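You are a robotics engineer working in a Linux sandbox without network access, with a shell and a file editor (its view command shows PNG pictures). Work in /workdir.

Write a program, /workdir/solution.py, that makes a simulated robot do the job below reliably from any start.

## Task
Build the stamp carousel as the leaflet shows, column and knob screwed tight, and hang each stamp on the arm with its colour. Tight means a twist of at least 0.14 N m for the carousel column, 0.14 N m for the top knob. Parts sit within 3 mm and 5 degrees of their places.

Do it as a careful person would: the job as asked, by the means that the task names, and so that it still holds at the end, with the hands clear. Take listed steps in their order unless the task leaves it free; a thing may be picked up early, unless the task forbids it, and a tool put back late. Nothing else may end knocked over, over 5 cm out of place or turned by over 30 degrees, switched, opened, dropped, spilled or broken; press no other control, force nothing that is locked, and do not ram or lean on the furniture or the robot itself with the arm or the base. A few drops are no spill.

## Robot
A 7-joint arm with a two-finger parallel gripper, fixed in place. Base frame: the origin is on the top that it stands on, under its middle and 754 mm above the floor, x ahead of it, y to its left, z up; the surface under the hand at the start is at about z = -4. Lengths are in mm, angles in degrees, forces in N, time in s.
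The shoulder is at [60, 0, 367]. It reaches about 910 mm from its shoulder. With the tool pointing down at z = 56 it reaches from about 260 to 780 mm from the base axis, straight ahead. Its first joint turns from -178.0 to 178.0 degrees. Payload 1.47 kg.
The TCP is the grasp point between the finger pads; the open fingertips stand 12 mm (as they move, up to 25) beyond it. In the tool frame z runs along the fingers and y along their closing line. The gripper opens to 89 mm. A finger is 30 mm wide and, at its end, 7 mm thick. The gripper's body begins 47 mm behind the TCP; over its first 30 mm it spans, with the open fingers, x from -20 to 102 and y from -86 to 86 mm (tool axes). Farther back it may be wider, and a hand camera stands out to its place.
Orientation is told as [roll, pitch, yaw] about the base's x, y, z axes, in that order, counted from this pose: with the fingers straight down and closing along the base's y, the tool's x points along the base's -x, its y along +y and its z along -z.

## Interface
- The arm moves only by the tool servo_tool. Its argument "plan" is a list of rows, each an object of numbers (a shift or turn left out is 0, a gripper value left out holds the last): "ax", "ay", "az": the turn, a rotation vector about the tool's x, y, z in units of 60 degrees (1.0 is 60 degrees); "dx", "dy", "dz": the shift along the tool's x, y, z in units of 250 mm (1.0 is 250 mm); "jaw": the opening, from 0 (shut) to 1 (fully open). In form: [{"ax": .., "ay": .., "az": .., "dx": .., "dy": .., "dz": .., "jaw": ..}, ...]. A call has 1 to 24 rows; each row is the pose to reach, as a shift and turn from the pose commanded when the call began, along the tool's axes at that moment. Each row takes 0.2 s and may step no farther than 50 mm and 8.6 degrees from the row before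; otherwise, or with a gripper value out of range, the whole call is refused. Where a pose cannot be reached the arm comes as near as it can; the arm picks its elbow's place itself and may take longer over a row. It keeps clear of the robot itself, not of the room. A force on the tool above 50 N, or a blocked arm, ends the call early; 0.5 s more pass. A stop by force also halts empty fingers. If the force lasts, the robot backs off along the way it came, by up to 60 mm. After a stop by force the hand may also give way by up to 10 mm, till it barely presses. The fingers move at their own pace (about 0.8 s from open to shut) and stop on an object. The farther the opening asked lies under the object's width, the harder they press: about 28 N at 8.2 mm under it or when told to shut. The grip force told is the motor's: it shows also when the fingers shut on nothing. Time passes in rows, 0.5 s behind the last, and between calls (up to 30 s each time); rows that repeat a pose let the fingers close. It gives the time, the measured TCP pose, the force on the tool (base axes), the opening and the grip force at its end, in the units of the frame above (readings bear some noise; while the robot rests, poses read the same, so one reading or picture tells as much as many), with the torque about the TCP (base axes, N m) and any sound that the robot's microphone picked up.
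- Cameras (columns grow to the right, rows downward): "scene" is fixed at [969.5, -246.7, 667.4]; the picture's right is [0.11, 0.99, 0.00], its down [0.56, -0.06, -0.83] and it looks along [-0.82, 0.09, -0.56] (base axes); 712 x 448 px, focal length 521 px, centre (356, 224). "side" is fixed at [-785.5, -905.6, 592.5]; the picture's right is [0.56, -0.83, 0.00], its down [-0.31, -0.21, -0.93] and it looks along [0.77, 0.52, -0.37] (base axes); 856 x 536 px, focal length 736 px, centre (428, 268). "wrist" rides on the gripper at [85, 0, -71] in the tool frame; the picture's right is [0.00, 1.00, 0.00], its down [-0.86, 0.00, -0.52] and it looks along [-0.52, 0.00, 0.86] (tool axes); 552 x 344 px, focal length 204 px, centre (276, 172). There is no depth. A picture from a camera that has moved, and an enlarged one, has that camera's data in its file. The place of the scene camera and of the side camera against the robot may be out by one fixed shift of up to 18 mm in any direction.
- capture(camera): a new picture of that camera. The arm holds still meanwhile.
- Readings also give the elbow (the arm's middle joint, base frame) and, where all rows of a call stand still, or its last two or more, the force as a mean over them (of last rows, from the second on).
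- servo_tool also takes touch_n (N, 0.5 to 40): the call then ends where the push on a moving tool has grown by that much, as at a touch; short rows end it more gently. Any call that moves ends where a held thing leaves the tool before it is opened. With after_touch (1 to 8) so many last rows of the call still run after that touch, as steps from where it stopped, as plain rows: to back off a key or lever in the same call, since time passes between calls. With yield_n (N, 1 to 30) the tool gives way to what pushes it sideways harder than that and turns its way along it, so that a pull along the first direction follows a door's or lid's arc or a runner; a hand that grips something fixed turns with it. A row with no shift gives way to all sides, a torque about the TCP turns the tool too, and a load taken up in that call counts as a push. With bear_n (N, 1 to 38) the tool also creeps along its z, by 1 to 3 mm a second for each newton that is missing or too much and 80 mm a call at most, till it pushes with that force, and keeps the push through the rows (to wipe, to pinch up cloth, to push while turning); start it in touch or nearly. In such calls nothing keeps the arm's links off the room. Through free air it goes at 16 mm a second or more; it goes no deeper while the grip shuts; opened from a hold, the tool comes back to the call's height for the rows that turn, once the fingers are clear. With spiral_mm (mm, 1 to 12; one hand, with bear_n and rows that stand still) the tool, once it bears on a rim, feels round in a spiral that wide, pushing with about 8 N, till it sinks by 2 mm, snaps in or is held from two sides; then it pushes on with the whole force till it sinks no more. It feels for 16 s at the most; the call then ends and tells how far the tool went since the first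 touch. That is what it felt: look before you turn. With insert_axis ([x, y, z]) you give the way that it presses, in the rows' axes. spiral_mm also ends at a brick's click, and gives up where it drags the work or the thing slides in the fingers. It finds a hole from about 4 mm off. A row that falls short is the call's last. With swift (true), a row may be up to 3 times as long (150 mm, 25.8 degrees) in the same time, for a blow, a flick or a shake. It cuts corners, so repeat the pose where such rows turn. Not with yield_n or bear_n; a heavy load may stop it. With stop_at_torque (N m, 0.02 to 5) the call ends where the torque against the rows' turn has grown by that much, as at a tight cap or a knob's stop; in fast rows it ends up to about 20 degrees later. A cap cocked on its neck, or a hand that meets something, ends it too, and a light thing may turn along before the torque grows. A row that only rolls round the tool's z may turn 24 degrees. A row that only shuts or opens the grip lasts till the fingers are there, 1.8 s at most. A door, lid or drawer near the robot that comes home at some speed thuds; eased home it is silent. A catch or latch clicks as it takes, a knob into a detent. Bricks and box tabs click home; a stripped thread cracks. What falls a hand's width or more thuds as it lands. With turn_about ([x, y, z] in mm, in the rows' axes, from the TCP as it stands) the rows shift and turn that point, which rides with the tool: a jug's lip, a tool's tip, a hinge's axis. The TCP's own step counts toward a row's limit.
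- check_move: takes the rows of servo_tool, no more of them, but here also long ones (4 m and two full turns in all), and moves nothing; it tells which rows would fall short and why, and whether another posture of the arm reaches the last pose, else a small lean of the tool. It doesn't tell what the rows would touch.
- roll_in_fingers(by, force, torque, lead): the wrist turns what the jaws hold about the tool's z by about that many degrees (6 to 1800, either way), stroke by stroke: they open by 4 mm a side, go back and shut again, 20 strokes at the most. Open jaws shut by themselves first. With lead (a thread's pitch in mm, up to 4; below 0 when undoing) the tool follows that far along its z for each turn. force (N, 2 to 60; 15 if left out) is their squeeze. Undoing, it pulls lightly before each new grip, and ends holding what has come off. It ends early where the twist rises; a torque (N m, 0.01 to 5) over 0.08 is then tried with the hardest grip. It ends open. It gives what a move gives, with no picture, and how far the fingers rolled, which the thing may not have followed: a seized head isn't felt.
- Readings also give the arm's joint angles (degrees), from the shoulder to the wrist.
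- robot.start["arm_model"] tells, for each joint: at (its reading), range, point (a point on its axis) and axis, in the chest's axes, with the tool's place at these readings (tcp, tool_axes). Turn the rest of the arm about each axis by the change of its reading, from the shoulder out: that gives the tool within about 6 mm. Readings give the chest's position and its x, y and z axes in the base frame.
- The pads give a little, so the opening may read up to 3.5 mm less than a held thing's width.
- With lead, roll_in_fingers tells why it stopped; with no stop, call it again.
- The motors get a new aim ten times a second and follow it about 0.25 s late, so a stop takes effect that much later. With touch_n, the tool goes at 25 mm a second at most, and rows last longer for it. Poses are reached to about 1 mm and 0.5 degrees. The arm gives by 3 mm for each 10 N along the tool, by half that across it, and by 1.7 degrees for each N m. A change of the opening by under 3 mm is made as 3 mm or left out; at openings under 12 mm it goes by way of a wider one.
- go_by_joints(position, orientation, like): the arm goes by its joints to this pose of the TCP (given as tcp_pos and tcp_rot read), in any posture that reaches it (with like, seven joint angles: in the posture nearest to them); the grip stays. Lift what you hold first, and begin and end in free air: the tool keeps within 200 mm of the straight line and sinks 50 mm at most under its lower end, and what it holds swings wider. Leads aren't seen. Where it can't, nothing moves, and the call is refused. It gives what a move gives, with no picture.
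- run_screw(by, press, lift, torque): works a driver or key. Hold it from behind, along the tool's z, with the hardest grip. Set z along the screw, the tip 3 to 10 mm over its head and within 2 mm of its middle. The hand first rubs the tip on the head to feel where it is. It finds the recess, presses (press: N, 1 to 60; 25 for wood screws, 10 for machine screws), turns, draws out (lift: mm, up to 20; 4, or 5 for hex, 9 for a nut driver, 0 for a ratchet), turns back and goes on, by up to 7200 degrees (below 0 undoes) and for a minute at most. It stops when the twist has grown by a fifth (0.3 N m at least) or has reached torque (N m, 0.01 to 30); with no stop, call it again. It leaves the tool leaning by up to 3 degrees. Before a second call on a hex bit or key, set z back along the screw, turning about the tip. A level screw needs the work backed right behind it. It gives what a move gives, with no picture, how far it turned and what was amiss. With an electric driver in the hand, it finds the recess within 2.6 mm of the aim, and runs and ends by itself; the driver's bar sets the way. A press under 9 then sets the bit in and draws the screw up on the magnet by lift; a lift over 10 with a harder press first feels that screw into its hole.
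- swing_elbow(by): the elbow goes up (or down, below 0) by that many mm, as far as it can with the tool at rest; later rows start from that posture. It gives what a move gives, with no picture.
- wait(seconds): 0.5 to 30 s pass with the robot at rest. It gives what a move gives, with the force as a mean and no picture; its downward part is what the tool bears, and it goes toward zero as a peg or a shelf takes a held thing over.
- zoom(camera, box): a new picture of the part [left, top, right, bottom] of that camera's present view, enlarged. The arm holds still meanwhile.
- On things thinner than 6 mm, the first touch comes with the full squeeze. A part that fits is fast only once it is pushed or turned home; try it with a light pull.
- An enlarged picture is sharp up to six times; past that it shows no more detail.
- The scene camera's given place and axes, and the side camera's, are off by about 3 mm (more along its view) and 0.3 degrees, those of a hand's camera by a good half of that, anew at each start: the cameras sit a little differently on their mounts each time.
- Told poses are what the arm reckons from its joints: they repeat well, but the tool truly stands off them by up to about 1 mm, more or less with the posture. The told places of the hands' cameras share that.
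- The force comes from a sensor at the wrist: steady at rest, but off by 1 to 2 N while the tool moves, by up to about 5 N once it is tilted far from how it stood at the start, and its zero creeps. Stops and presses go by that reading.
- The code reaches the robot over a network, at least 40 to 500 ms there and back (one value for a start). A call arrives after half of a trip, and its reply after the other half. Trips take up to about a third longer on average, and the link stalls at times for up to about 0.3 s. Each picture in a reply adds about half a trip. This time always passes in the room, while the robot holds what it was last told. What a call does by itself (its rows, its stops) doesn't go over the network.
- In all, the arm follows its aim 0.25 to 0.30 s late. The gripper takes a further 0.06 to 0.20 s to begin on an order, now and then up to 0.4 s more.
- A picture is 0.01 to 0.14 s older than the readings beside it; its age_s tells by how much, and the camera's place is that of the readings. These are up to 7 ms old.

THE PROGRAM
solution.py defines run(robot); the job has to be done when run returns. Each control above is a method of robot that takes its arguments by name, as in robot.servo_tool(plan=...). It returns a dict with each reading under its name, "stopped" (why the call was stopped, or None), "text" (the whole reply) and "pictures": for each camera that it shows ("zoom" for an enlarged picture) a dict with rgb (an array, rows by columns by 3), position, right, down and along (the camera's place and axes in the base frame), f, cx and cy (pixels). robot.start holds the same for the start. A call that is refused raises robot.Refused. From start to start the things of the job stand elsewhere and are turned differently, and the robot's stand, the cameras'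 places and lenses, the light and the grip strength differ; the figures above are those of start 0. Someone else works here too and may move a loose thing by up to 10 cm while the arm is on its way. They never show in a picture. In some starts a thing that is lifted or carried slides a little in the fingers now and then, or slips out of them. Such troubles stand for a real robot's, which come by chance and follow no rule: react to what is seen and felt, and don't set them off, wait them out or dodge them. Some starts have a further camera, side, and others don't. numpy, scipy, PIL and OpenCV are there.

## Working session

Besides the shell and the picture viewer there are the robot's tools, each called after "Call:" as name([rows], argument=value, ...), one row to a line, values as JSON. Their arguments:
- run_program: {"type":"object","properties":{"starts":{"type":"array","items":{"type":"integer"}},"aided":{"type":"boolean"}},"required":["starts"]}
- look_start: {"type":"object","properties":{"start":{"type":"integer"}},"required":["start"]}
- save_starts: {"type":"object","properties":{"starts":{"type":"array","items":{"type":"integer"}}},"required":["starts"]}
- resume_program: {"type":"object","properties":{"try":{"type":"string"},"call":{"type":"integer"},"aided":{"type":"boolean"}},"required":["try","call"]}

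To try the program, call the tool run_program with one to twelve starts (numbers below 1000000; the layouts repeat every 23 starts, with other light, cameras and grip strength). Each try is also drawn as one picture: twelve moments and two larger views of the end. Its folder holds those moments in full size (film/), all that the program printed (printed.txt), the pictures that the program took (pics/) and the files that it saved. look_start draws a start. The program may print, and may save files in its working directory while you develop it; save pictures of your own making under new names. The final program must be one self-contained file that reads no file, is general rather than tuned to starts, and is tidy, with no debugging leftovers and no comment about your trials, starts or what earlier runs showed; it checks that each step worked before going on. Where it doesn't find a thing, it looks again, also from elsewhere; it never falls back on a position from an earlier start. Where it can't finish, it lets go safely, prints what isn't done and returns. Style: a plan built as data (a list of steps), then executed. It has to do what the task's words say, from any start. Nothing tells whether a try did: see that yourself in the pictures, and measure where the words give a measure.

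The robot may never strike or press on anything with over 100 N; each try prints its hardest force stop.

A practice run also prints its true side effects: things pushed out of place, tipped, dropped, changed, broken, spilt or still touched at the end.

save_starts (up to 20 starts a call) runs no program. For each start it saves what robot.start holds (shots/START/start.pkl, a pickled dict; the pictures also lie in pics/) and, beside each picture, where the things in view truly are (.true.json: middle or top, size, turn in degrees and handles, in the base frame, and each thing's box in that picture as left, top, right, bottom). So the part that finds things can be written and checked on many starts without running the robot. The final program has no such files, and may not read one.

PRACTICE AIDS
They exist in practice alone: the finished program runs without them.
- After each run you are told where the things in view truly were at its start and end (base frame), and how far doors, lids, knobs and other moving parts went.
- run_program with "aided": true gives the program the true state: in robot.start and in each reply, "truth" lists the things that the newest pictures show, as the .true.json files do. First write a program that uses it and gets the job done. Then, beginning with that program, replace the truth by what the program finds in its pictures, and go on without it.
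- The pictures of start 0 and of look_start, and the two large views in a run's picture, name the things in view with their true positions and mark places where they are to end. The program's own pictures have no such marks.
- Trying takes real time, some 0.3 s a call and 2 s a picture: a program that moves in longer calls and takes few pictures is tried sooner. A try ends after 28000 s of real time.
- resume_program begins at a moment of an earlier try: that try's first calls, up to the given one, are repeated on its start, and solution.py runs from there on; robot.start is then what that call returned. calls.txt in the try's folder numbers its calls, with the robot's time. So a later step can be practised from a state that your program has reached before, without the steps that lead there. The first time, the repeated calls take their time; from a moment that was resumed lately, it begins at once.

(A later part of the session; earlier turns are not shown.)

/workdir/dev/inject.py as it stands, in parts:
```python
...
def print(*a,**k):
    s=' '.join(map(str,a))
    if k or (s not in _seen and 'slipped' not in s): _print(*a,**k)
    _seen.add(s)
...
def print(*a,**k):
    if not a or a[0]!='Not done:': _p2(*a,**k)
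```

Call:
run_program(starts=[221,232,233,234,235,236,237,238,239,240,241,242])

```text
start 221: the program ran to its end; ended at 929 s after 609 calls; force stops 0; side effects: none; picture: runs/047_start221/film.png
truly, at the start (base frame, mm): carousel foot middle [274.0, -86.0, 13.0], turned -98.0 degrees; spacer tube middle [277.0, 287.0, 47.0], turned -102.0 degrees; round stamp middle [177.0, -438.0, 32.0], turned 77.0 degrees; round stamp middle [57.0, -276.0, 32.0], turned 63.0 degrees; round stamp middle [182.0, -222.0, 32.0], turned 159.0 degrees; round stamp middle [294.0, -361.0, 32.0], turned 134.0 degrees; large wheel middle [260.0, 120.0, 10.0], turned -72.0 degrees; round stamp middle [223.0, -479.0, 32.0], turned 63.0 degrees; round stamp middle [241.0, -435.0, 32.0], turned 158.0 degrees; round stamp middle [190.0, -340.0, 32.0], turned -134.0 degrees; round stamp middle [303.0, -483.0, 32.0], turned 89.0 degrees; small wheel middle [300.0, -256.0, 10.0], turned 90.0 degrees; carousel column middle [219.0, 299.0, 111.0], turned -102.0 degrees; top knob middle [348.0, 314.0, 16.0], turned -53.0 degrees; neighbouring cable flap middle [530.0, -365.0, 38.0], turned to 92.0 degrees (shut 0.0, open 105.0)
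truly, at the end (base frame, mm): carousel foot middle [278.0, -89.0, 13.0], turned -99.0 degrees; spacer tube middle [278.0, -90.0, 152.0], turned 127.0 degrees; round stamp middle [256.0, -29.0, 85.0], turned 112.0 degrees; round stamp middle [218.0, -112.0, 85.0], turned 39.0 degrees; round stamp middle [301.0, -150.0, 85.0], turned 118.0 degrees; round stamp middle [339.0, -67.0, 85.0], turned 86.0 degrees; large wheel middle [278.0, -90.0, 105.0], turned 110.0 degrees; round stamp middle [264.0, -52.0, 179.0], turned -39.0 degrees; round stamp middle [240.0, -103.0, 179.0], turned 144.0 degrees; round stamp middle [292.0, -128.0, 179.0], turned -109.0 degrees; round stamp middle [315.0, -76.0, 179.0], turned -97.0 degrees; small wheel middle [278.0, -89.0, 199.0], turned 110.0 degrees; carousel column middle [278.0, -89.0, 119.0], turned 76.0 degrees; top knob middle [278.0, -89.0, 222.0], turned 49.0 degrees
truly, parts that move: neighbouring cable flap turns from 0 (shut) to 105 (open) degrees: 92 at the start, 92 to 92 on the way, 92 at the end

start 232: the program ran to its end; ended at 1592 s after 767 calls; force stops 0; side effects: none; picture: runs/047_start232/film.png
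truly, at the start (base frame, mm): carousel foot middle [269.0, -98.0, 12.0], turned -85.0 degrees; spacer tube middle [168.0, 275.0, 46.0], turned -83.0 degrees; round stamp middle [210.0, -593.0, 31.0], turned 99.0 degrees; round stamp middle [169.0, -210.0, 31.0], turned -121.0 degrees; round stamp middle [82.0, -272.0, 31.0], turned -162.0 degrees; round stamp middle [268.0, -599.0, 31.0], turned -163.0 degrees; large wheel middle [216.0, 121.0, 9.0], turned -73.0 degrees; round stamp middle [238.0, -340.0, 31.0], turned -100.0 degrees; round stamp middle [386.0, -164.0, 31.0], turned -99.0 degrees; round stamp middle [309.0, -417.0, 31.0], turned 173.0 degrees; round stamp middle [319.0, -477.0, 31.0], turned 119.0 degrees; small wheel middle [351.0, -279.0, 9.0], turned -179.0 degrees; carousel column middle [108.0, 267.0, 110.0], turned -83.0 degrees; top knob middle [57.0, 285.0, 8.0], turned -37.0 degrees
truly, at the end (base frame, mm): carousel foot middle [266.0, -102.0, 12.0], turned -92.0 degrees; spacer tube middle [266.0, -102.0, 151.0], turned 165.0 degrees; round stamp middle [277.0, -165.0, 84.0], turned -78.0 degrees; round stamp middle [330.0, -92.0, 84.0], turned 51.0 degrees; round stamp middle [257.0, -39.0, 84.0], turned -58.0 degrees; round stamp middle [204.0, -112.0, 84.0], turned -44.0 degrees; large wheel middle [267.0, -102.0, 104.0], turned -81.0 degrees; round stamp middle [273.0, -141.0, 178.0], turned -99.0 degrees; round stamp middle [307.0, -96.0, 178.0], turned 66.0 degrees; round stamp middle [260.0, -62.0, 178.0], turned -141.0 degrees; round stamp middle [227.0, -109.0, 178.0], turned -65.0 degrees; small wheel middle [267.0, -102.0, 198.0], turned -81.0 degrees; carousel column middle [266.0, -102.0, 118.0], turned -60.0 degrees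; top knob middle [266.0, -102.0, 221.0], turned -39.0 degrees
truly, parts that move: neighbouring cable flap turns from 0 (shut) to 105 (open) degrees: 90.8 at the start, 90.8 to 90.8 on the way, 90.8 at the end
slide on the spacer - the spacer slipped out of the fingers

start 233: the program ran to its end; ended at 959 s after 639 calls; force stops 0; side effects: none; picture: runs/047_start233/film.png
truly, at the start (base frame, mm): carousel foot middle [229.0, -193.0, 14.0], turned -103.0 degrees; spacer tube middle [275.0, 196.0, 48.0], turned -98.0 degrees; round stamp middle [-27.0, -395.0, 33.0], turned -71.0 degrees; round stamp middle [358.0, -218.0, 33.0], turned -91.0 degrees; round stamp middle [48.0, -518.0, 33.0], turned 24.0 degrees; round stamp middle [196.0, -451.0, 33.0], turned -21.0 degrees; large wheel middle [252.0, 33.0, 11.0], turned -60.0 degrees; round stamp middle [232.0, -520.0, 33.0], turned 160.0 degrees; round stamp middle [211.0, -337.0, 33.0], turned 173.0 degrees; round stamp middle [173.0, -557.0, 33.0], turned 102.0 degrees; round stamp middle [72.0, -382.0, 33.0], turned -126.0 degrees; small wheel middle [330.0, -374.0, 11.0], turned -72.0 degrees; carousel column middle [215.0, 204.0, 112.0], turned -98.0 degrees; top knob middle [303.0, 258.0, 10.0], turned 59.0 degrees; neighbouring cable flap middle [525.0, -448.0, 39.0], turned to 97.2 degrees (shut 0.0, open 105.0); leaflet middle [513.0, 50.0, 132.0], turned -100.0 degrees
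truly, at the end (base frame, mm): carousel foot middle [231.0, -194.0, 14.0], turned -105.0 degrees; spacer tube middle [231.0, -194.0, 153.0], turned -63.0 degrees; round stamp middle [294.0, -205.0, 86.0], turned -112.0 degrees; round stamp middle [242.0, -131.0, 86.0], turned 74.0 degrees; round stamp middle [168.0, -182.0, 86.0], turned -130.0 degrees; round stamp middle [220.0, -257.0, 86.0], turned -10.0 degrees; large wheel middle [231.0, -194.0, 106.0], turned -10.0 degrees; round stamp middle [271.0, -200.0, 180.0], turned -36.0 degrees; round stamp middle [237.0, -153.0, 180.0], turned -82.0 degrees; round stamp middle [191.0, -187.0, 180.0], turned -107.0 degrees; round stamp middle [225.0, -233.0, 180.0], turned -115.0 degrees; small wheel middle [231.0, -193.0, 200.0], turned -9.0 degrees; carousel column middle [231.0, -194.0, 120.0], turned 4.0 degrees; top knob middle [231.0, -194.0, 223.0], turned 169.0 degrees
truly, parts that move: neighbouring cable flap turns from 0 (shut) to 105 (open) degrees: 97.2 at the start, 97.2 to 97.2 on the way, 97.2 at the end
inspect the carousel - the wheels were out of line

start 234: the program ran to its end; ended at 938 s after 612 calls; force stops 0; side effects: none; picture: runs/047_start234/film.png
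truly, at the start (base frame, mm): carousel foot middle [277.0, -259.0, 13.0], turned -89.0 degrees; spacer tube middle [297.0, 96.0, 47.0], turned -91.0 degrees; round stamp middle [380.0, -769.0, 32.0], turned 22.0 degrees; round stamp middle [141.0, -288.0, 32.0], turned -75.0 degrees; round stamp middle [80.0, -574.0, 32.0], turned 22.0 degrees; round stamp middle [338.0, -621.0, 32.0], turned 152.0 degrees; large wheel middle [258.0, -61.0, 10.0], turned -70.0 degrees; round stamp middle [67.0, -398.0, 32.0], turned -166.0 degrees; round stamp middle [117.0, -344.0, 32.0], turned -159.0 degrees; round stamp middle [270.0, -723.0, 32.0], turned -21.0 degrees; round stamp middle [211.0, -479.0, 32.0], turned 88.0 degrees; small wheel middle [355.0, -460.0, 10.0], turned -45.0 degrees; carousel column middle [237.0, 97.0, 111.0], turned -91.0 degrees; top knob middle [278.0, 153.0, 9.0], turned -160.0 degrees
truly, at the end (base frame, mm): carousel foot middle [277.0, -258.0, 13.0], turned -89.0 degrees; spacer tube middle [278.0, -258.0, 152.0], turned 78.0 degrees; round stamp middle [268.0, -322.0, 85.0], turned 155.0 degrees; round stamp middle [341.0, -268.0, 85.0], turned -125.0 degrees; round stamp middle [287.0, -195.0, 85.0], turned -83.0 degrees; round stamp middle [214.0, -248.0, 85.0], turned 178.0 degrees; large wheel middle [278.0, -258.0, 105.0], turned -99.0 degrees; round stamp middle [272.0, -298.0, 179.0], turned -162.0 degrees; round stamp middle [318.0, -264.0, 179.0], turned -92.0 degrees; round stamp middle [283.0, -218.0, 179.0], turned 160.0 degrees; round stamp middle [237.0, -253.0, 179.0], turned 156.0 degrees; small wheel middle [277.0, -259.0, 199.0], turned -98.0 degrees; carousel column middle [277.0, -258.0, 119.0], turned 64.0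 degrees; top knob middle [277.0, -258.0, 222.0], turned -38.0 degrees
truly, parts that move: neighbouring cable flap turns from 0 (shut) to 105 (open) degrees: 100 at the start, 100 to 100 on the way, 100 at the end
screw on the knob - the knob is not where it was

start 235: the program ran to its end; ended at 985 s after 624 calls; force stops 0; side effects: none; picture: runs/047_start235/film.png
truly, at the start (base frame, mm): carousel foot middle [440.0, -70.0, 8.0], turned -149.0 degrees; spacer tube middle [725.0, 211.0, 42.0], turned -134.0 degrees; round stamp middle [219.0, -112.0, 28.0], turned -82.0 degrees; round stamp middle [-1.0, -198.0, 28.0], turned 108.0 degrees; round stamp middle [93.0, -194.0, 28.0], turned -155.0 degrees; round stamp middle [150.0, -159.0, 28.0], turned 65.0 degrees; large wheel middle [597.0, 52.0, 5.0], turned -134.0 degrees; round stamp middle [446.0, -213.0, 28.0], turned -165.0 degrees; round stamp middle [341.0, -183.0, 28.0], turned -1.0 degrees; round stamp middle [206.0, -225.0, 28.0], turned 81.0 degrees; round stamp middle [304.0, 7.0, 28.0], turned 61.0 degrees; small wheel middle [117.0, -302.0, 5.0], turned -143.0 degrees; carousel column middle [681.0, 253.0, 106.0], turned -134.0 degrees; top knob middle [813.0, 108.0, 5.0], turned 100.0 degrees
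truly, at the end (base frame, mm): carousel foot middle [441.0, -70.0, 8.0], turned -150.0 degrees; spacer tube middle [441.0, -70.0, 147.0], turned -50.0 degrees; round stamp middle [387.0, -105.0, 80.0], turned -140.0 degrees; round stamp middle [476.0, -124.0, 80.0], turned -159.0 degrees; round stamp middle [496.0, -35.0, 80.0], turned -69.0 degrees; round stamp middle [407.0, -16.0, 80.0], turned -162.0 degrees; large wheel middle [441.0, -70.0, 100.0], turned -148.0 degrees; round stamp middle [407.0, -91.0, 174.0], turned -164.0 degrees; round stamp middle [462.0, -104.0, 174.0], turned 12.0 degrees; round stamp middle [476.0, -49.0, 174.0], turned 159.0 degrees; round stamp middle [420.0, -35.0, 174.0], turned 0.0 degrees; small wheel middle [441.0, -70.0, 194.0], turned -149.0 degrees; carousel column middle [441.0, -70.0, 115.0], turned 126.0 degrees; top knob middle [441.0, -70.0, 217.0], turned -133.0 degrees
truly, parts that move: neighbouring cable flap turns from 0 (shut) to 105 (open) degrees: 100 at the start, 100 to 100 on the way, 100 at the end

start 236: the program ran to its end; ended at 947 s after 619 calls; force stops 0; side effects: none; picture: runs/047_start236/film.png
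truly, at the start (base frame, mm): carousel foot middle [292.0, -126.0, 5.0], turned -57.0 degrees; spacer tube middle [232.0, 268.0, 39.0], turned -86.0 degrees; round stamp middle [451.0, -172.0, 25.0], turned 117.0 degrees; round stamp middle [236.0, -414.0, 25.0], turned -163.0 degrees; round stamp middle [345.0, -392.0, 25.0], turned -137.0 degrees; round stamp middle [302.0, -295.0, 25.0], turned -164.0 degrees; large wheel middle [251.0, 100.0, 2.0], turned -56.0 degrees; round stamp middle [217.0, -322.0, 25.0], turned -17.0 degrees; round stamp middle [377.0, -553.0, 25.0], turned -102.0 degrees; round stamp middle [375.0, -487.0, 25.0], turned 55.0 degrees; round stamp middle [487.0, -538.0, 25.0], turned -53.0 degrees; small wheel middle [454.0, -329.0, 2.0], turned -35.0 degrees; carousel column middle [172.0, 264.0, 104.0], turned -86.0 degrees; top knob middle [295.0, 360.0, 2.0], turned 116.0 degrees; leaflet middle [477.0, 194.0, 124.0], turned -79.0 degrees; peg board middle [232.0, 268.0, 7.0], turned -86.0 degrees
truly, at the end (base frame, mm): carousel foot middle [291.0, -130.0, 5.0], turned -64.0 degrees; spacer tube middle [291.0, -130.0, 144.0], turned -117.0 degrees; round stamp middle [354.0, -119.0, 77.0], turned -114.0 degrees; round stamp middle [281.0, -66.0, 77.0], turned -65.0 degrees; round stamp middle [228.0, -140.0, 77.0], turned -143.0 degrees; round stamp middle [302.0, -193.0, 77.0], turned -176.0 degrees; large wheel middle [291.0, -130.0, 97.0], turned 10.0 degrees; round stamp middle [331.0, -123.0, 171.0], turned 95.0 degrees; round stamp middle [284.0, -90.0, 171.0], turned 131.0 degrees; round stamp middle [251.0, -137.0, 171.0], turned 144.0 degrees; round stamp middle [298.0, -170.0, 171.0], turned 38.0 degrees; small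 wheel middle [291.0, -130.0, 191.0], turned 9.0 degrees; carousel column middle [291.0, -130.0, 112.0], turned 42.0 degrees; top knob middle [291.0, -130.0, 214.0], turned -63.0 degrees
truly, parts that move: neighbouring cable flap turns from 0 (shut) to 105 (open) degrees: 92.1 at the start, 92.1 to 92.1 on the way, 92.1 at the end

start 237: the program ran to its end; ended at 1003 s after 632 calls; force stops 0; side effects: none; picture: runs/047_start237/film.png
truly, at the start (base frame, mm): carousel foot middle [298.0, -76.0, 5.0], turned -82.0 degrees; spacer tube middle [263.0, 301.0, 39.0], turned -79.0 degrees; round stamp middle [269.0, -272.0, 25.0], turned 133.0 degrees; round stamp middle [243.0, -534.0, 25.0], turned 151.0 degrees; round stamp middle [438.0, -493.0, 25.0], turned -152.0 degrees; round stamp middle [324.0, -375.0, 25.0], turned -146.0 degrees; large wheel middle [229.0, 138.0, 2.0], turned -63.0 degrees; round stamp middle [415.0, -369.0, 25.0], turned 151.0 degrees; round stamp middle [181.0, -133.0, 25.0], turned 4.0 degrees; round stamp middle [344.0, -221.0, 25.0], turned 42.0 degrees; round stamp middle [138.0, -269.0, 25.0], turned -146.0 degrees; small wheel middle [470.0, -231.0, 2.0], turned 58.0 degrees; carousel column middle [204.0, 290.0, 103.0], turned -79.0 degrees; top knob middle [114.0, 306.0, 2.0], turned 29.0 degrees; leaflet middle [487.0, 242.0, 124.0], turned -82.0 degrees; neighbouring cable flap middle [647.0, -253.0, 31.0], turned to 92.1 degrees (shut 0.0, open 105.0)
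truly, at the end (base frame, mm): carousel foot middle [299.0, -76.0, 5.0], turned -82.0 degrees; spacer tube middle [299.0, -77.0, 144.0], turned 130.0 degrees; round stamp middle [321.0, -16.0, 77.0], turned -61.0 degrees; round stamp middle [239.0, -55.0, 77.0], turned 172.0 degrees; round stamp middle [277.0, -137.0, 77.0], turned -93.0 degrees; round stamp middle [360.0, -98.0, 77.0], turned -119.0 degrees; large wheel middle [299.0, -76.0, 97.0], turned 70.0 degrees; round stamp middle [312.0, -38.0, 171.0], turned -90.0 degrees; round stamp middle [261.0, -63.0, 171.0], turned 36.0 degrees; round stamp middle [285.0, -115.0, 171.0], turned -12.0 degrees; round stamp middle [336.0, -90.0, 171.0], turned -79.0 degrees; small wheel middle [299.0, -76.0, 191.0], turned 71.0 degrees; carousel column middle [299.0, -76.0, 111.0], turned 91.0 degrees; top knob middle [299.0, -76.0, 214.0], turned 76.0 degrees
truly, parts that move: neighbouring cable flap turns from 0 (shut) to 105 (open) degrees: 92.1 at the start, 92.1 to 92.1 on the way, 92.1 at the end

start 238: the program ran to its end; ended at 1000 s after 637 calls; force stops 0; side effects: none; picture: runs/047_start238/film.png
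truly, at the start (base frame, mm): carousel foot middle [330.0, 111.0, 10.0], turned -53.0 degrees; spacer tube middle [67.0, 337.0, 44.0], turned -63.0 degrees; round stamp middle [400.0, -149.0, 30.0], turned 122.0 degrees; round stamp middle [300.0, -54.0, 30.0], turned 5.0 degrees; round stamp middle [431.0, -205.0, 30.0], turned -52.0 degrees; round stamp middle [307.0, -137.0, 30.0], turned -117.0 degrees; large wheel middle [207.0, 249.0, 7.0], turned -42.0 degrees; round stamp middle [532.0, -231.0, 30.0], turned -32.0 degrees; round stamp middle [430.0, -300.0, 30.0], turned -167.0 degrees; round stamp middle [540.0, -357.0, 30.0], turned -31.0 degrees; round stamp middle [493.0, -257.0, 30.0], turned -70.0 degrees; small wheel middle [500.0, -88.0, 7.0], turned -65.0 degrees; carousel column middle [13.0, 310.0, 109.0], turned -63.0 degrees; top knob middle [130.0, 474.0, 7.0], turned -73.0 degrees; leaflet middle [357.0, 404.0, 129.0], turned -52.0 degrees; peg board middle [67.0, 337.0, 12.0], turned -63.0 degrees
truly, at the end (base frame, mm): carousel foot middle [331.0, 109.0, 10.0], turned -57.0 degrees; spacer tube middle [331.0, 109.0, 149.0], turned -124.0 degrees; round stamp middle [386.0, 77.0, 82.0], turned 80.0 degrees; round stamp middle [362.0, 164.0, 82.0], turned 125.0 degrees; round stamp middle [275.0, 140.0, 82.0], turned -16.0 degrees; round stamp middle [299.0, 52.0, 82.0], turned -45.0 degrees; large wheel middle [331.0, 109.0, 102.0], turned -29.0 degrees; round stamp middle [367.0, 90.0, 176.0], turned 111.0 degrees; round stamp middle [351.0, 145.0, 176.0], turned -80.0 degrees; round stamp middle [296.0, 129.0, 176.0], turned -103.0 degrees; round stamp middle [312.0, 74.0, 176.0], turned -70.0 degrees; small wheel middle [331.0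, 109.0, 196.0], turned -29.0 degrees; carousel column middle [331.0, 109.0, 117.0], turned 120.0 degrees; top knob middle [331.0, 109.0, 219.0], turned -100.0 degrees; leaflet middle [357.0, 404.0, 129.0], turned -52.0 degrees
truly, parts that move: neighbouring cable flap turns from 0 (shut) to 105 (open) degrees: 95.6 at the start, 95.6 to 95.6 on the way, 95.6 at the end
inspect the carousel - the wheels were out of line

start 239: the program ran to its end; ended at 1483 s after 750 calls; force stops 0; side effects: none; picture: runs/047_start239/film.png
truly, at the start (base frame, mm): carousel foot middle [437.0, -194.0, 13.0], turned -53.0 degrees; spacer tube middle [226.0, 128.0, 47.0], turned -63.0 degrees; round stamp middle [658.0, -445.0, 33.0], turned 127.0 degrees; round stamp middle [470.0, -560.0, 33.0], turned 38.0 degrees; round stamp middle [737.0, -477.0, 33.0], turned -127.0 degrees; round stamp middle [635.0, -177.0, 33.0], turned 115.0 degrees; large wheel middle [272.0, -57.0, 10.0], turned -23.0 degrees; round stamp middle [584.0, -422.0, 33.0], turned -95.0 degrees; round stamp middle [345.0, -330.0, 33.0], turned 177.0 degrees; round stamp middle [483.0, -374.0, 33.0], turned 90.0 degrees; round stamp middle [728.0, -409.0, 33.0], turned 37.0 degrees; small wheel middle [672.0, -298.0, 10.0], turned 43.0 degrees; carousel column middle [172.0, 101.0, 111.0], turned -63.0 degrees; top knob middle [308.0, 201.0, 10.0], turned -128.0 degrees
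truly, at the end (base frame, mm): carousel foot middle [436.0, -194.0, 13.0], turned -53.0 degrees; spacer tube middle [436.0, -194.0, 152.0], turned -140.0 degrees; round stamp middle [499.0, -179.0, 85.0], turned 39.0 degrees; round stamp middle [422.0, -131.0, 85.0], turned 97.0 degrees; round stamp middle [375.0, -208.0, 85.0], turned -111.0 degrees; round stamp middle [452.0, -256.0, 85.0], turned -175.0 degrees; large wheel middle [437.0, -194.0, 105.0], turned 13.0 degrees; round stamp middle [476.0, -184.0, 179.0], turned -59.0 degrees; round stamp middle [427.0, -154.0, 179.0], turned 160.0 degrees; round stamp middle [397.0, -203.0, 179.0], turned 144.0 degrees; round stamp middle [446.0, -232.0, 179.0], turned 170.0 degrees; small wheel middle [436.0, -193.0, 199.0], turned 14.0 degrees; carousel column middle [436.0, -194.0, 120.0], turned 107.0 degrees; top knob middle [436.0, -194.0, 222.0], turned 42.0 degrees
truly, parts that move: neighbouring cable flap turns from 0 (shut) to 105 (open) degrees: 94.1 at the start, 94.1 to 94.1 on the way, 94.1 at the end
hang the blue stamp - the blue stamp is not where it was
inspect the carousel - the wheels were out of line

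start 240: the program ran to its end; ended at 1080 s after 652 calls; force stops 0; side effects: none; picture: runs/047_start240/film.png
truly, at the start (base frame, mm): carousel foot middle [240.0, -23.0, 5.0], turned -78.0 degrees; spacer tube middle [214.0, 340.0, 39.0], turned -83.0 degrees; round stamp middle [61.0, -216.0, 25.0], turned -122.0 degrees; round stamp middle [170.0, -244.0, 25.0], turned -71.0 degrees; round stamp middle [248.0, -265.0, 25.0], turned -111.0 degrees; round stamp middle [408.0, -475.0, 25.0], turned -144.0 degrees; large wheel middle [221.0, 179.0, 2.0], turned -62.0 degrees; round stamp middle [174.0, -145.0, 25.0], turned 133.0 degrees; round stamp middle [283.0, -389.0, 25.0], turned -66.0 degrees; round stamp middle [134.0, -331.0, 25.0], turned 42.0 degrees; round stamp middle [385.0, -305.0, 25.0], turned -114.0 degrees; small wheel middle [373.0, -193.0, 2.0], turned -62.0 degrees; carousel column middle [154.0, 333.0, 103.0], turned -83.0 degrees; top knob middle [318.0, 435.0, 2.0], turned -109.0 degrees; neighbouring cable flap middle [580.0, -231.0, 30.0], turned to 100.0 degrees (shut 0.0, open 105.0); leaflet middle [483.0, 259.0, 124.0], turned -85.0 degrees
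truly, at the end (base frame, mm): carousel foot middle [241.0, -24.0, 5.0], turned -85.0 degrees; spacer tube middle [241.0, -24.0, 144.0], turned 180.0 degrees; round stamp middle [271.0, -80.0, 77.0], turned -67.0 degrees; round stamp middle [297.0, 7.0, 77.0], turned 34.0 degrees; round stamp middle [210.0, 33.0, 77.0], turned -24.0 degrees; round stamp middle [184.0, -54.0, 77.0], turned 58.0 degrees; large wheel middle [241.0, -24.0, 97.0], turned -62.0 degrees; round stamp middle [261.0, -59.0, 171.0], turned 105.0 degrees; round stamp middle [276.0, -4.0, 171.0], turned 2.0 degrees; round stamp middle [221.0, 11.0, 171.0], turned -18.0 degrees; round stamp middle [205.0, -43.0, 171.0], turned -5.0 degrees; small wheel middle [241.0, -24.0, 191.0], turned -61.0 degrees; carousel column middle [241.0, -24.0, 112.0], turned 77.0 degrees; top knob middle [241.0, -24.0, 214.0], turned 102.0 degrees
truly, parts that move: neighbouring cable flap turns from 0 (shut) to 105 (open) degrees: 100 at the start, 100 to 100 on the way, 100 at the end
inspect the carousel - the wheels were out of line

start 241: the program ran to its end; ended at 1354 s after 637 calls; force stops 0; side effects: none; picture: runs/047_start241/film.png
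truly, at the start (base frame, mm): carousel foot middle [203.0, -202.0, 4.0], turned -99.0 degrees; spacer tube middle [301.0, 171.0, 38.0], turned -95.0 degrees; round stamp middle [337.0, -199.0, 24.0], turned 151.0 degrees; round stamp middle [159.0, -544.0, 24.0], turned 29.0 degrees; round stamp middle [147.0, -349.0, 24.0], turned -52.0 degrees; round stamp middle [134.0, -634.0, 24.0], turned -118.0 degrees; large wheel middle [244.0, -1.0, 1.0], turned 148.0 degrees; round stamp middle [88.0, -558.0, 24.0], turned -151.0 degrees; round stamp middle [217.0, -621.0, 24.0], turned 166.0 degrees; round stamp middle [256.0, -532.0, 24.0], turned -80.0 degrees; round stamp middle [165.0, -409.0, 24.0], turned 82.0 degrees; small wheel middle [304.0, -428.0, 1.0], turned -101.0 degrees; carousel column middle [241.0, 176.0, 102.0], turned -95.0 degrees; top knob middle [288.0, 214.0, 7.0], turned 100.0 degrees; neighbouring cable flap middle [509.0, -494.0, 29.0], turned to 100.0 degrees (shut 0.0, open 105.0)
truly, at the end (base frame, mm): carousel foot middle [204.0, -205.0, 4.0], turned -102.0 degrees; spacer tube middle [204.0, -205.0, 143.0], turned 78.0 degrees; round stamp middle [266.0, -221.0, 76.0], turned -100.0 degrees; round stamp middle [220.0, -143.0, 76.0], turned 82.0 degrees; round stamp middle [142.0, -189.0, 76.0], turned -97.0 degrees; round stamp middle [188.0, -267.0, 76.0], turned -176.0 degrees; large wheel middle [204.0, -205.0, 96.0], turned -15.0 degrees; round stamp middle [242.0, -216.0, 170.0], turned -178.0 degrees; round stamp middle [215.0, -167.0, 170.0], turned -78.0 degrees; round stamp middle [165.0, -194.0, 170.0], turned 68.0 degrees; round stamp middle [192.0, -243.0, 170.0], turned 62.0 degrees; small wheel middle [204.0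, -205.0, 190.0], turned -17.0 degrees; carousel column middle [204.0, -205.0, 110.0], turned 54.0 degrees; top knob middle [204.0, -205.0, 213.0], turned -174.0 degrees
truly, parts that move: neighbouring cable flap turns from 0 (shut) to 105 (open) degrees: 100 at the start, 100 to 100 on the way, 100 at the end
screw on the knob - the knob lies otherwise than it seemed

start 242: the program ran to its end; ended at 1125 s after 597 calls; force stops 0; side effects: none; picture: runs/047_start242/film.png
truly, at the start (base frame, mm): carousel foot middle [224.0, -160.0, 9.0], turned -101.0 degrees; spacer tube middle [247.0, 198.0, 43.0], turned -101.0 degrees; round stamp middle [-36.0, -391.0, 29.0], turned -76.0 degrees; round stamp middle [276.0, -479.0, 29.0], turned 45.0 degrees; round stamp middle [119.0, -525.0, 29.0], turned 166.0 degrees; round stamp middle [27.0, -383.0, 29.0], turned 157.0 degrees; large wheel middle [240.0, 36.0, 6.0], turned -77.0 degrees; round stamp middle [253.0, -553.0, 29.0], turned 28.0 degrees; round stamp middle [-142.0, -411.0, 29.0], turned 157.0 degrees; round stamp middle [140.0, -477.0, 29.0], turned -149.0 degrees; round stamp middle [15.0, -223.0, 29.0], turned 95.0 degrees; small wheel middle [231.0, -340.0, 6.0], turned -103.0 degrees; carousel column middle [188.0, 209.0, 108.0], turned -101.0 degrees; top knob middle [258.0, 253.0, 6.0], turned -3.0 degrees; neighbouring cable flap middle [466.0, -452.0, 34.0], turned to 103.2 degrees (shut 0.0, open 105.0); leaflet middle [502.0, 64.0, 128.0], turned -105.0 degrees
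truly, at the end (base frame, mm): carousel foot middle [224.0, -161.0, 9.0], turned -100.0 degrees; spacer tube middle [224.0, -161.0, 148.0], turned 152.0 degrees; round stamp middle [223.0, -97.0, 81.0], turned 4.0 degrees; round stamp middle [160.0, -163.0, 81.0], turned 110.0 degrees; round stamp middle [226.0, -225.0, 81.0], turned 66.0 degrees; round stamp middle [289.0, -160.0, 81.0], turned 101.0 degrees; large wheel middle [224.0, -161.0, 101.0], turned 91.0 degrees; round stamp middle [224.0, -120.0, 175.0], turned 159.0 degrees; round stamp middle [184.0, -160.0, 175.0], turned 130.0 degrees; round stamp middle [223.0, -201.0, 175.0], turned 173.0 degrees; round stamp middle [264.0, -161.0, 175.0], turned 33.0 degrees; small wheel middle [224.0, -161.0, 195.0], turned 89.0 degrees; carousel column middle [224.0, -161.0, 116.0], turned 4.0 degrees; top knob middle [224.0, -161.0, 218.0], turned 91.0 degrees
truly, parts that move: neighbouring cable flap turns from 0 (shut) to 105 (open) degrees: 103.2 at the start, 103.2 to 103.2 on the way, 103.2 at the end
```

```bash
cd /workdir; cp -r src dev/src_047; for r in runs/047_*; do python - $r <<'E'
import sys,re
t=open(sys.argv[1]+'/log.txt').read()
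print(sys.argv[1][-3:],[sorted(map(float,m.split()))[-3] for m in re.findall(r'TWIST \[(.*?)\]',t)],'crack' in t,end='; ')
E
done; echo; cat src/*.py | grep -v '#DEV' > solution.py; python -m pyflakes solution.py; python -m py_compile solution.py; wc -l solution.py; grep -n -E "\bP\(|_skip|DEV|open\(|pickle|print\(" solution.py; awk 'length>120' solution.py; grep -n -i -E "#.*(trial|start [0-9]|run [0-9]|earlier)" solution.py
```

```text
221 [0.34, 0.2] False; 232 [0.23, 0.19] False; 233 [0.22, 0.19] False; 234 [0.19, 0.24] False; 235 [0.2, 0.18] False; 236 [0.22, 0.2] False; 237 [0.2, 0.22] False; 238 [0.22, 0.19] False; 239 [0.18, 0.19] False; 240 [0.2, 0.19] False; 241 [0.23, 0.18] False; 242 [0.24, 0.22] False; 
2143 solution.py
2140:            print(f"Stopped: {trouble}.")
2141:            print("Not done:", "; ".join(step.text for step in plan[done:-1] or [step]))
python3.13: No module named pyflakes
```

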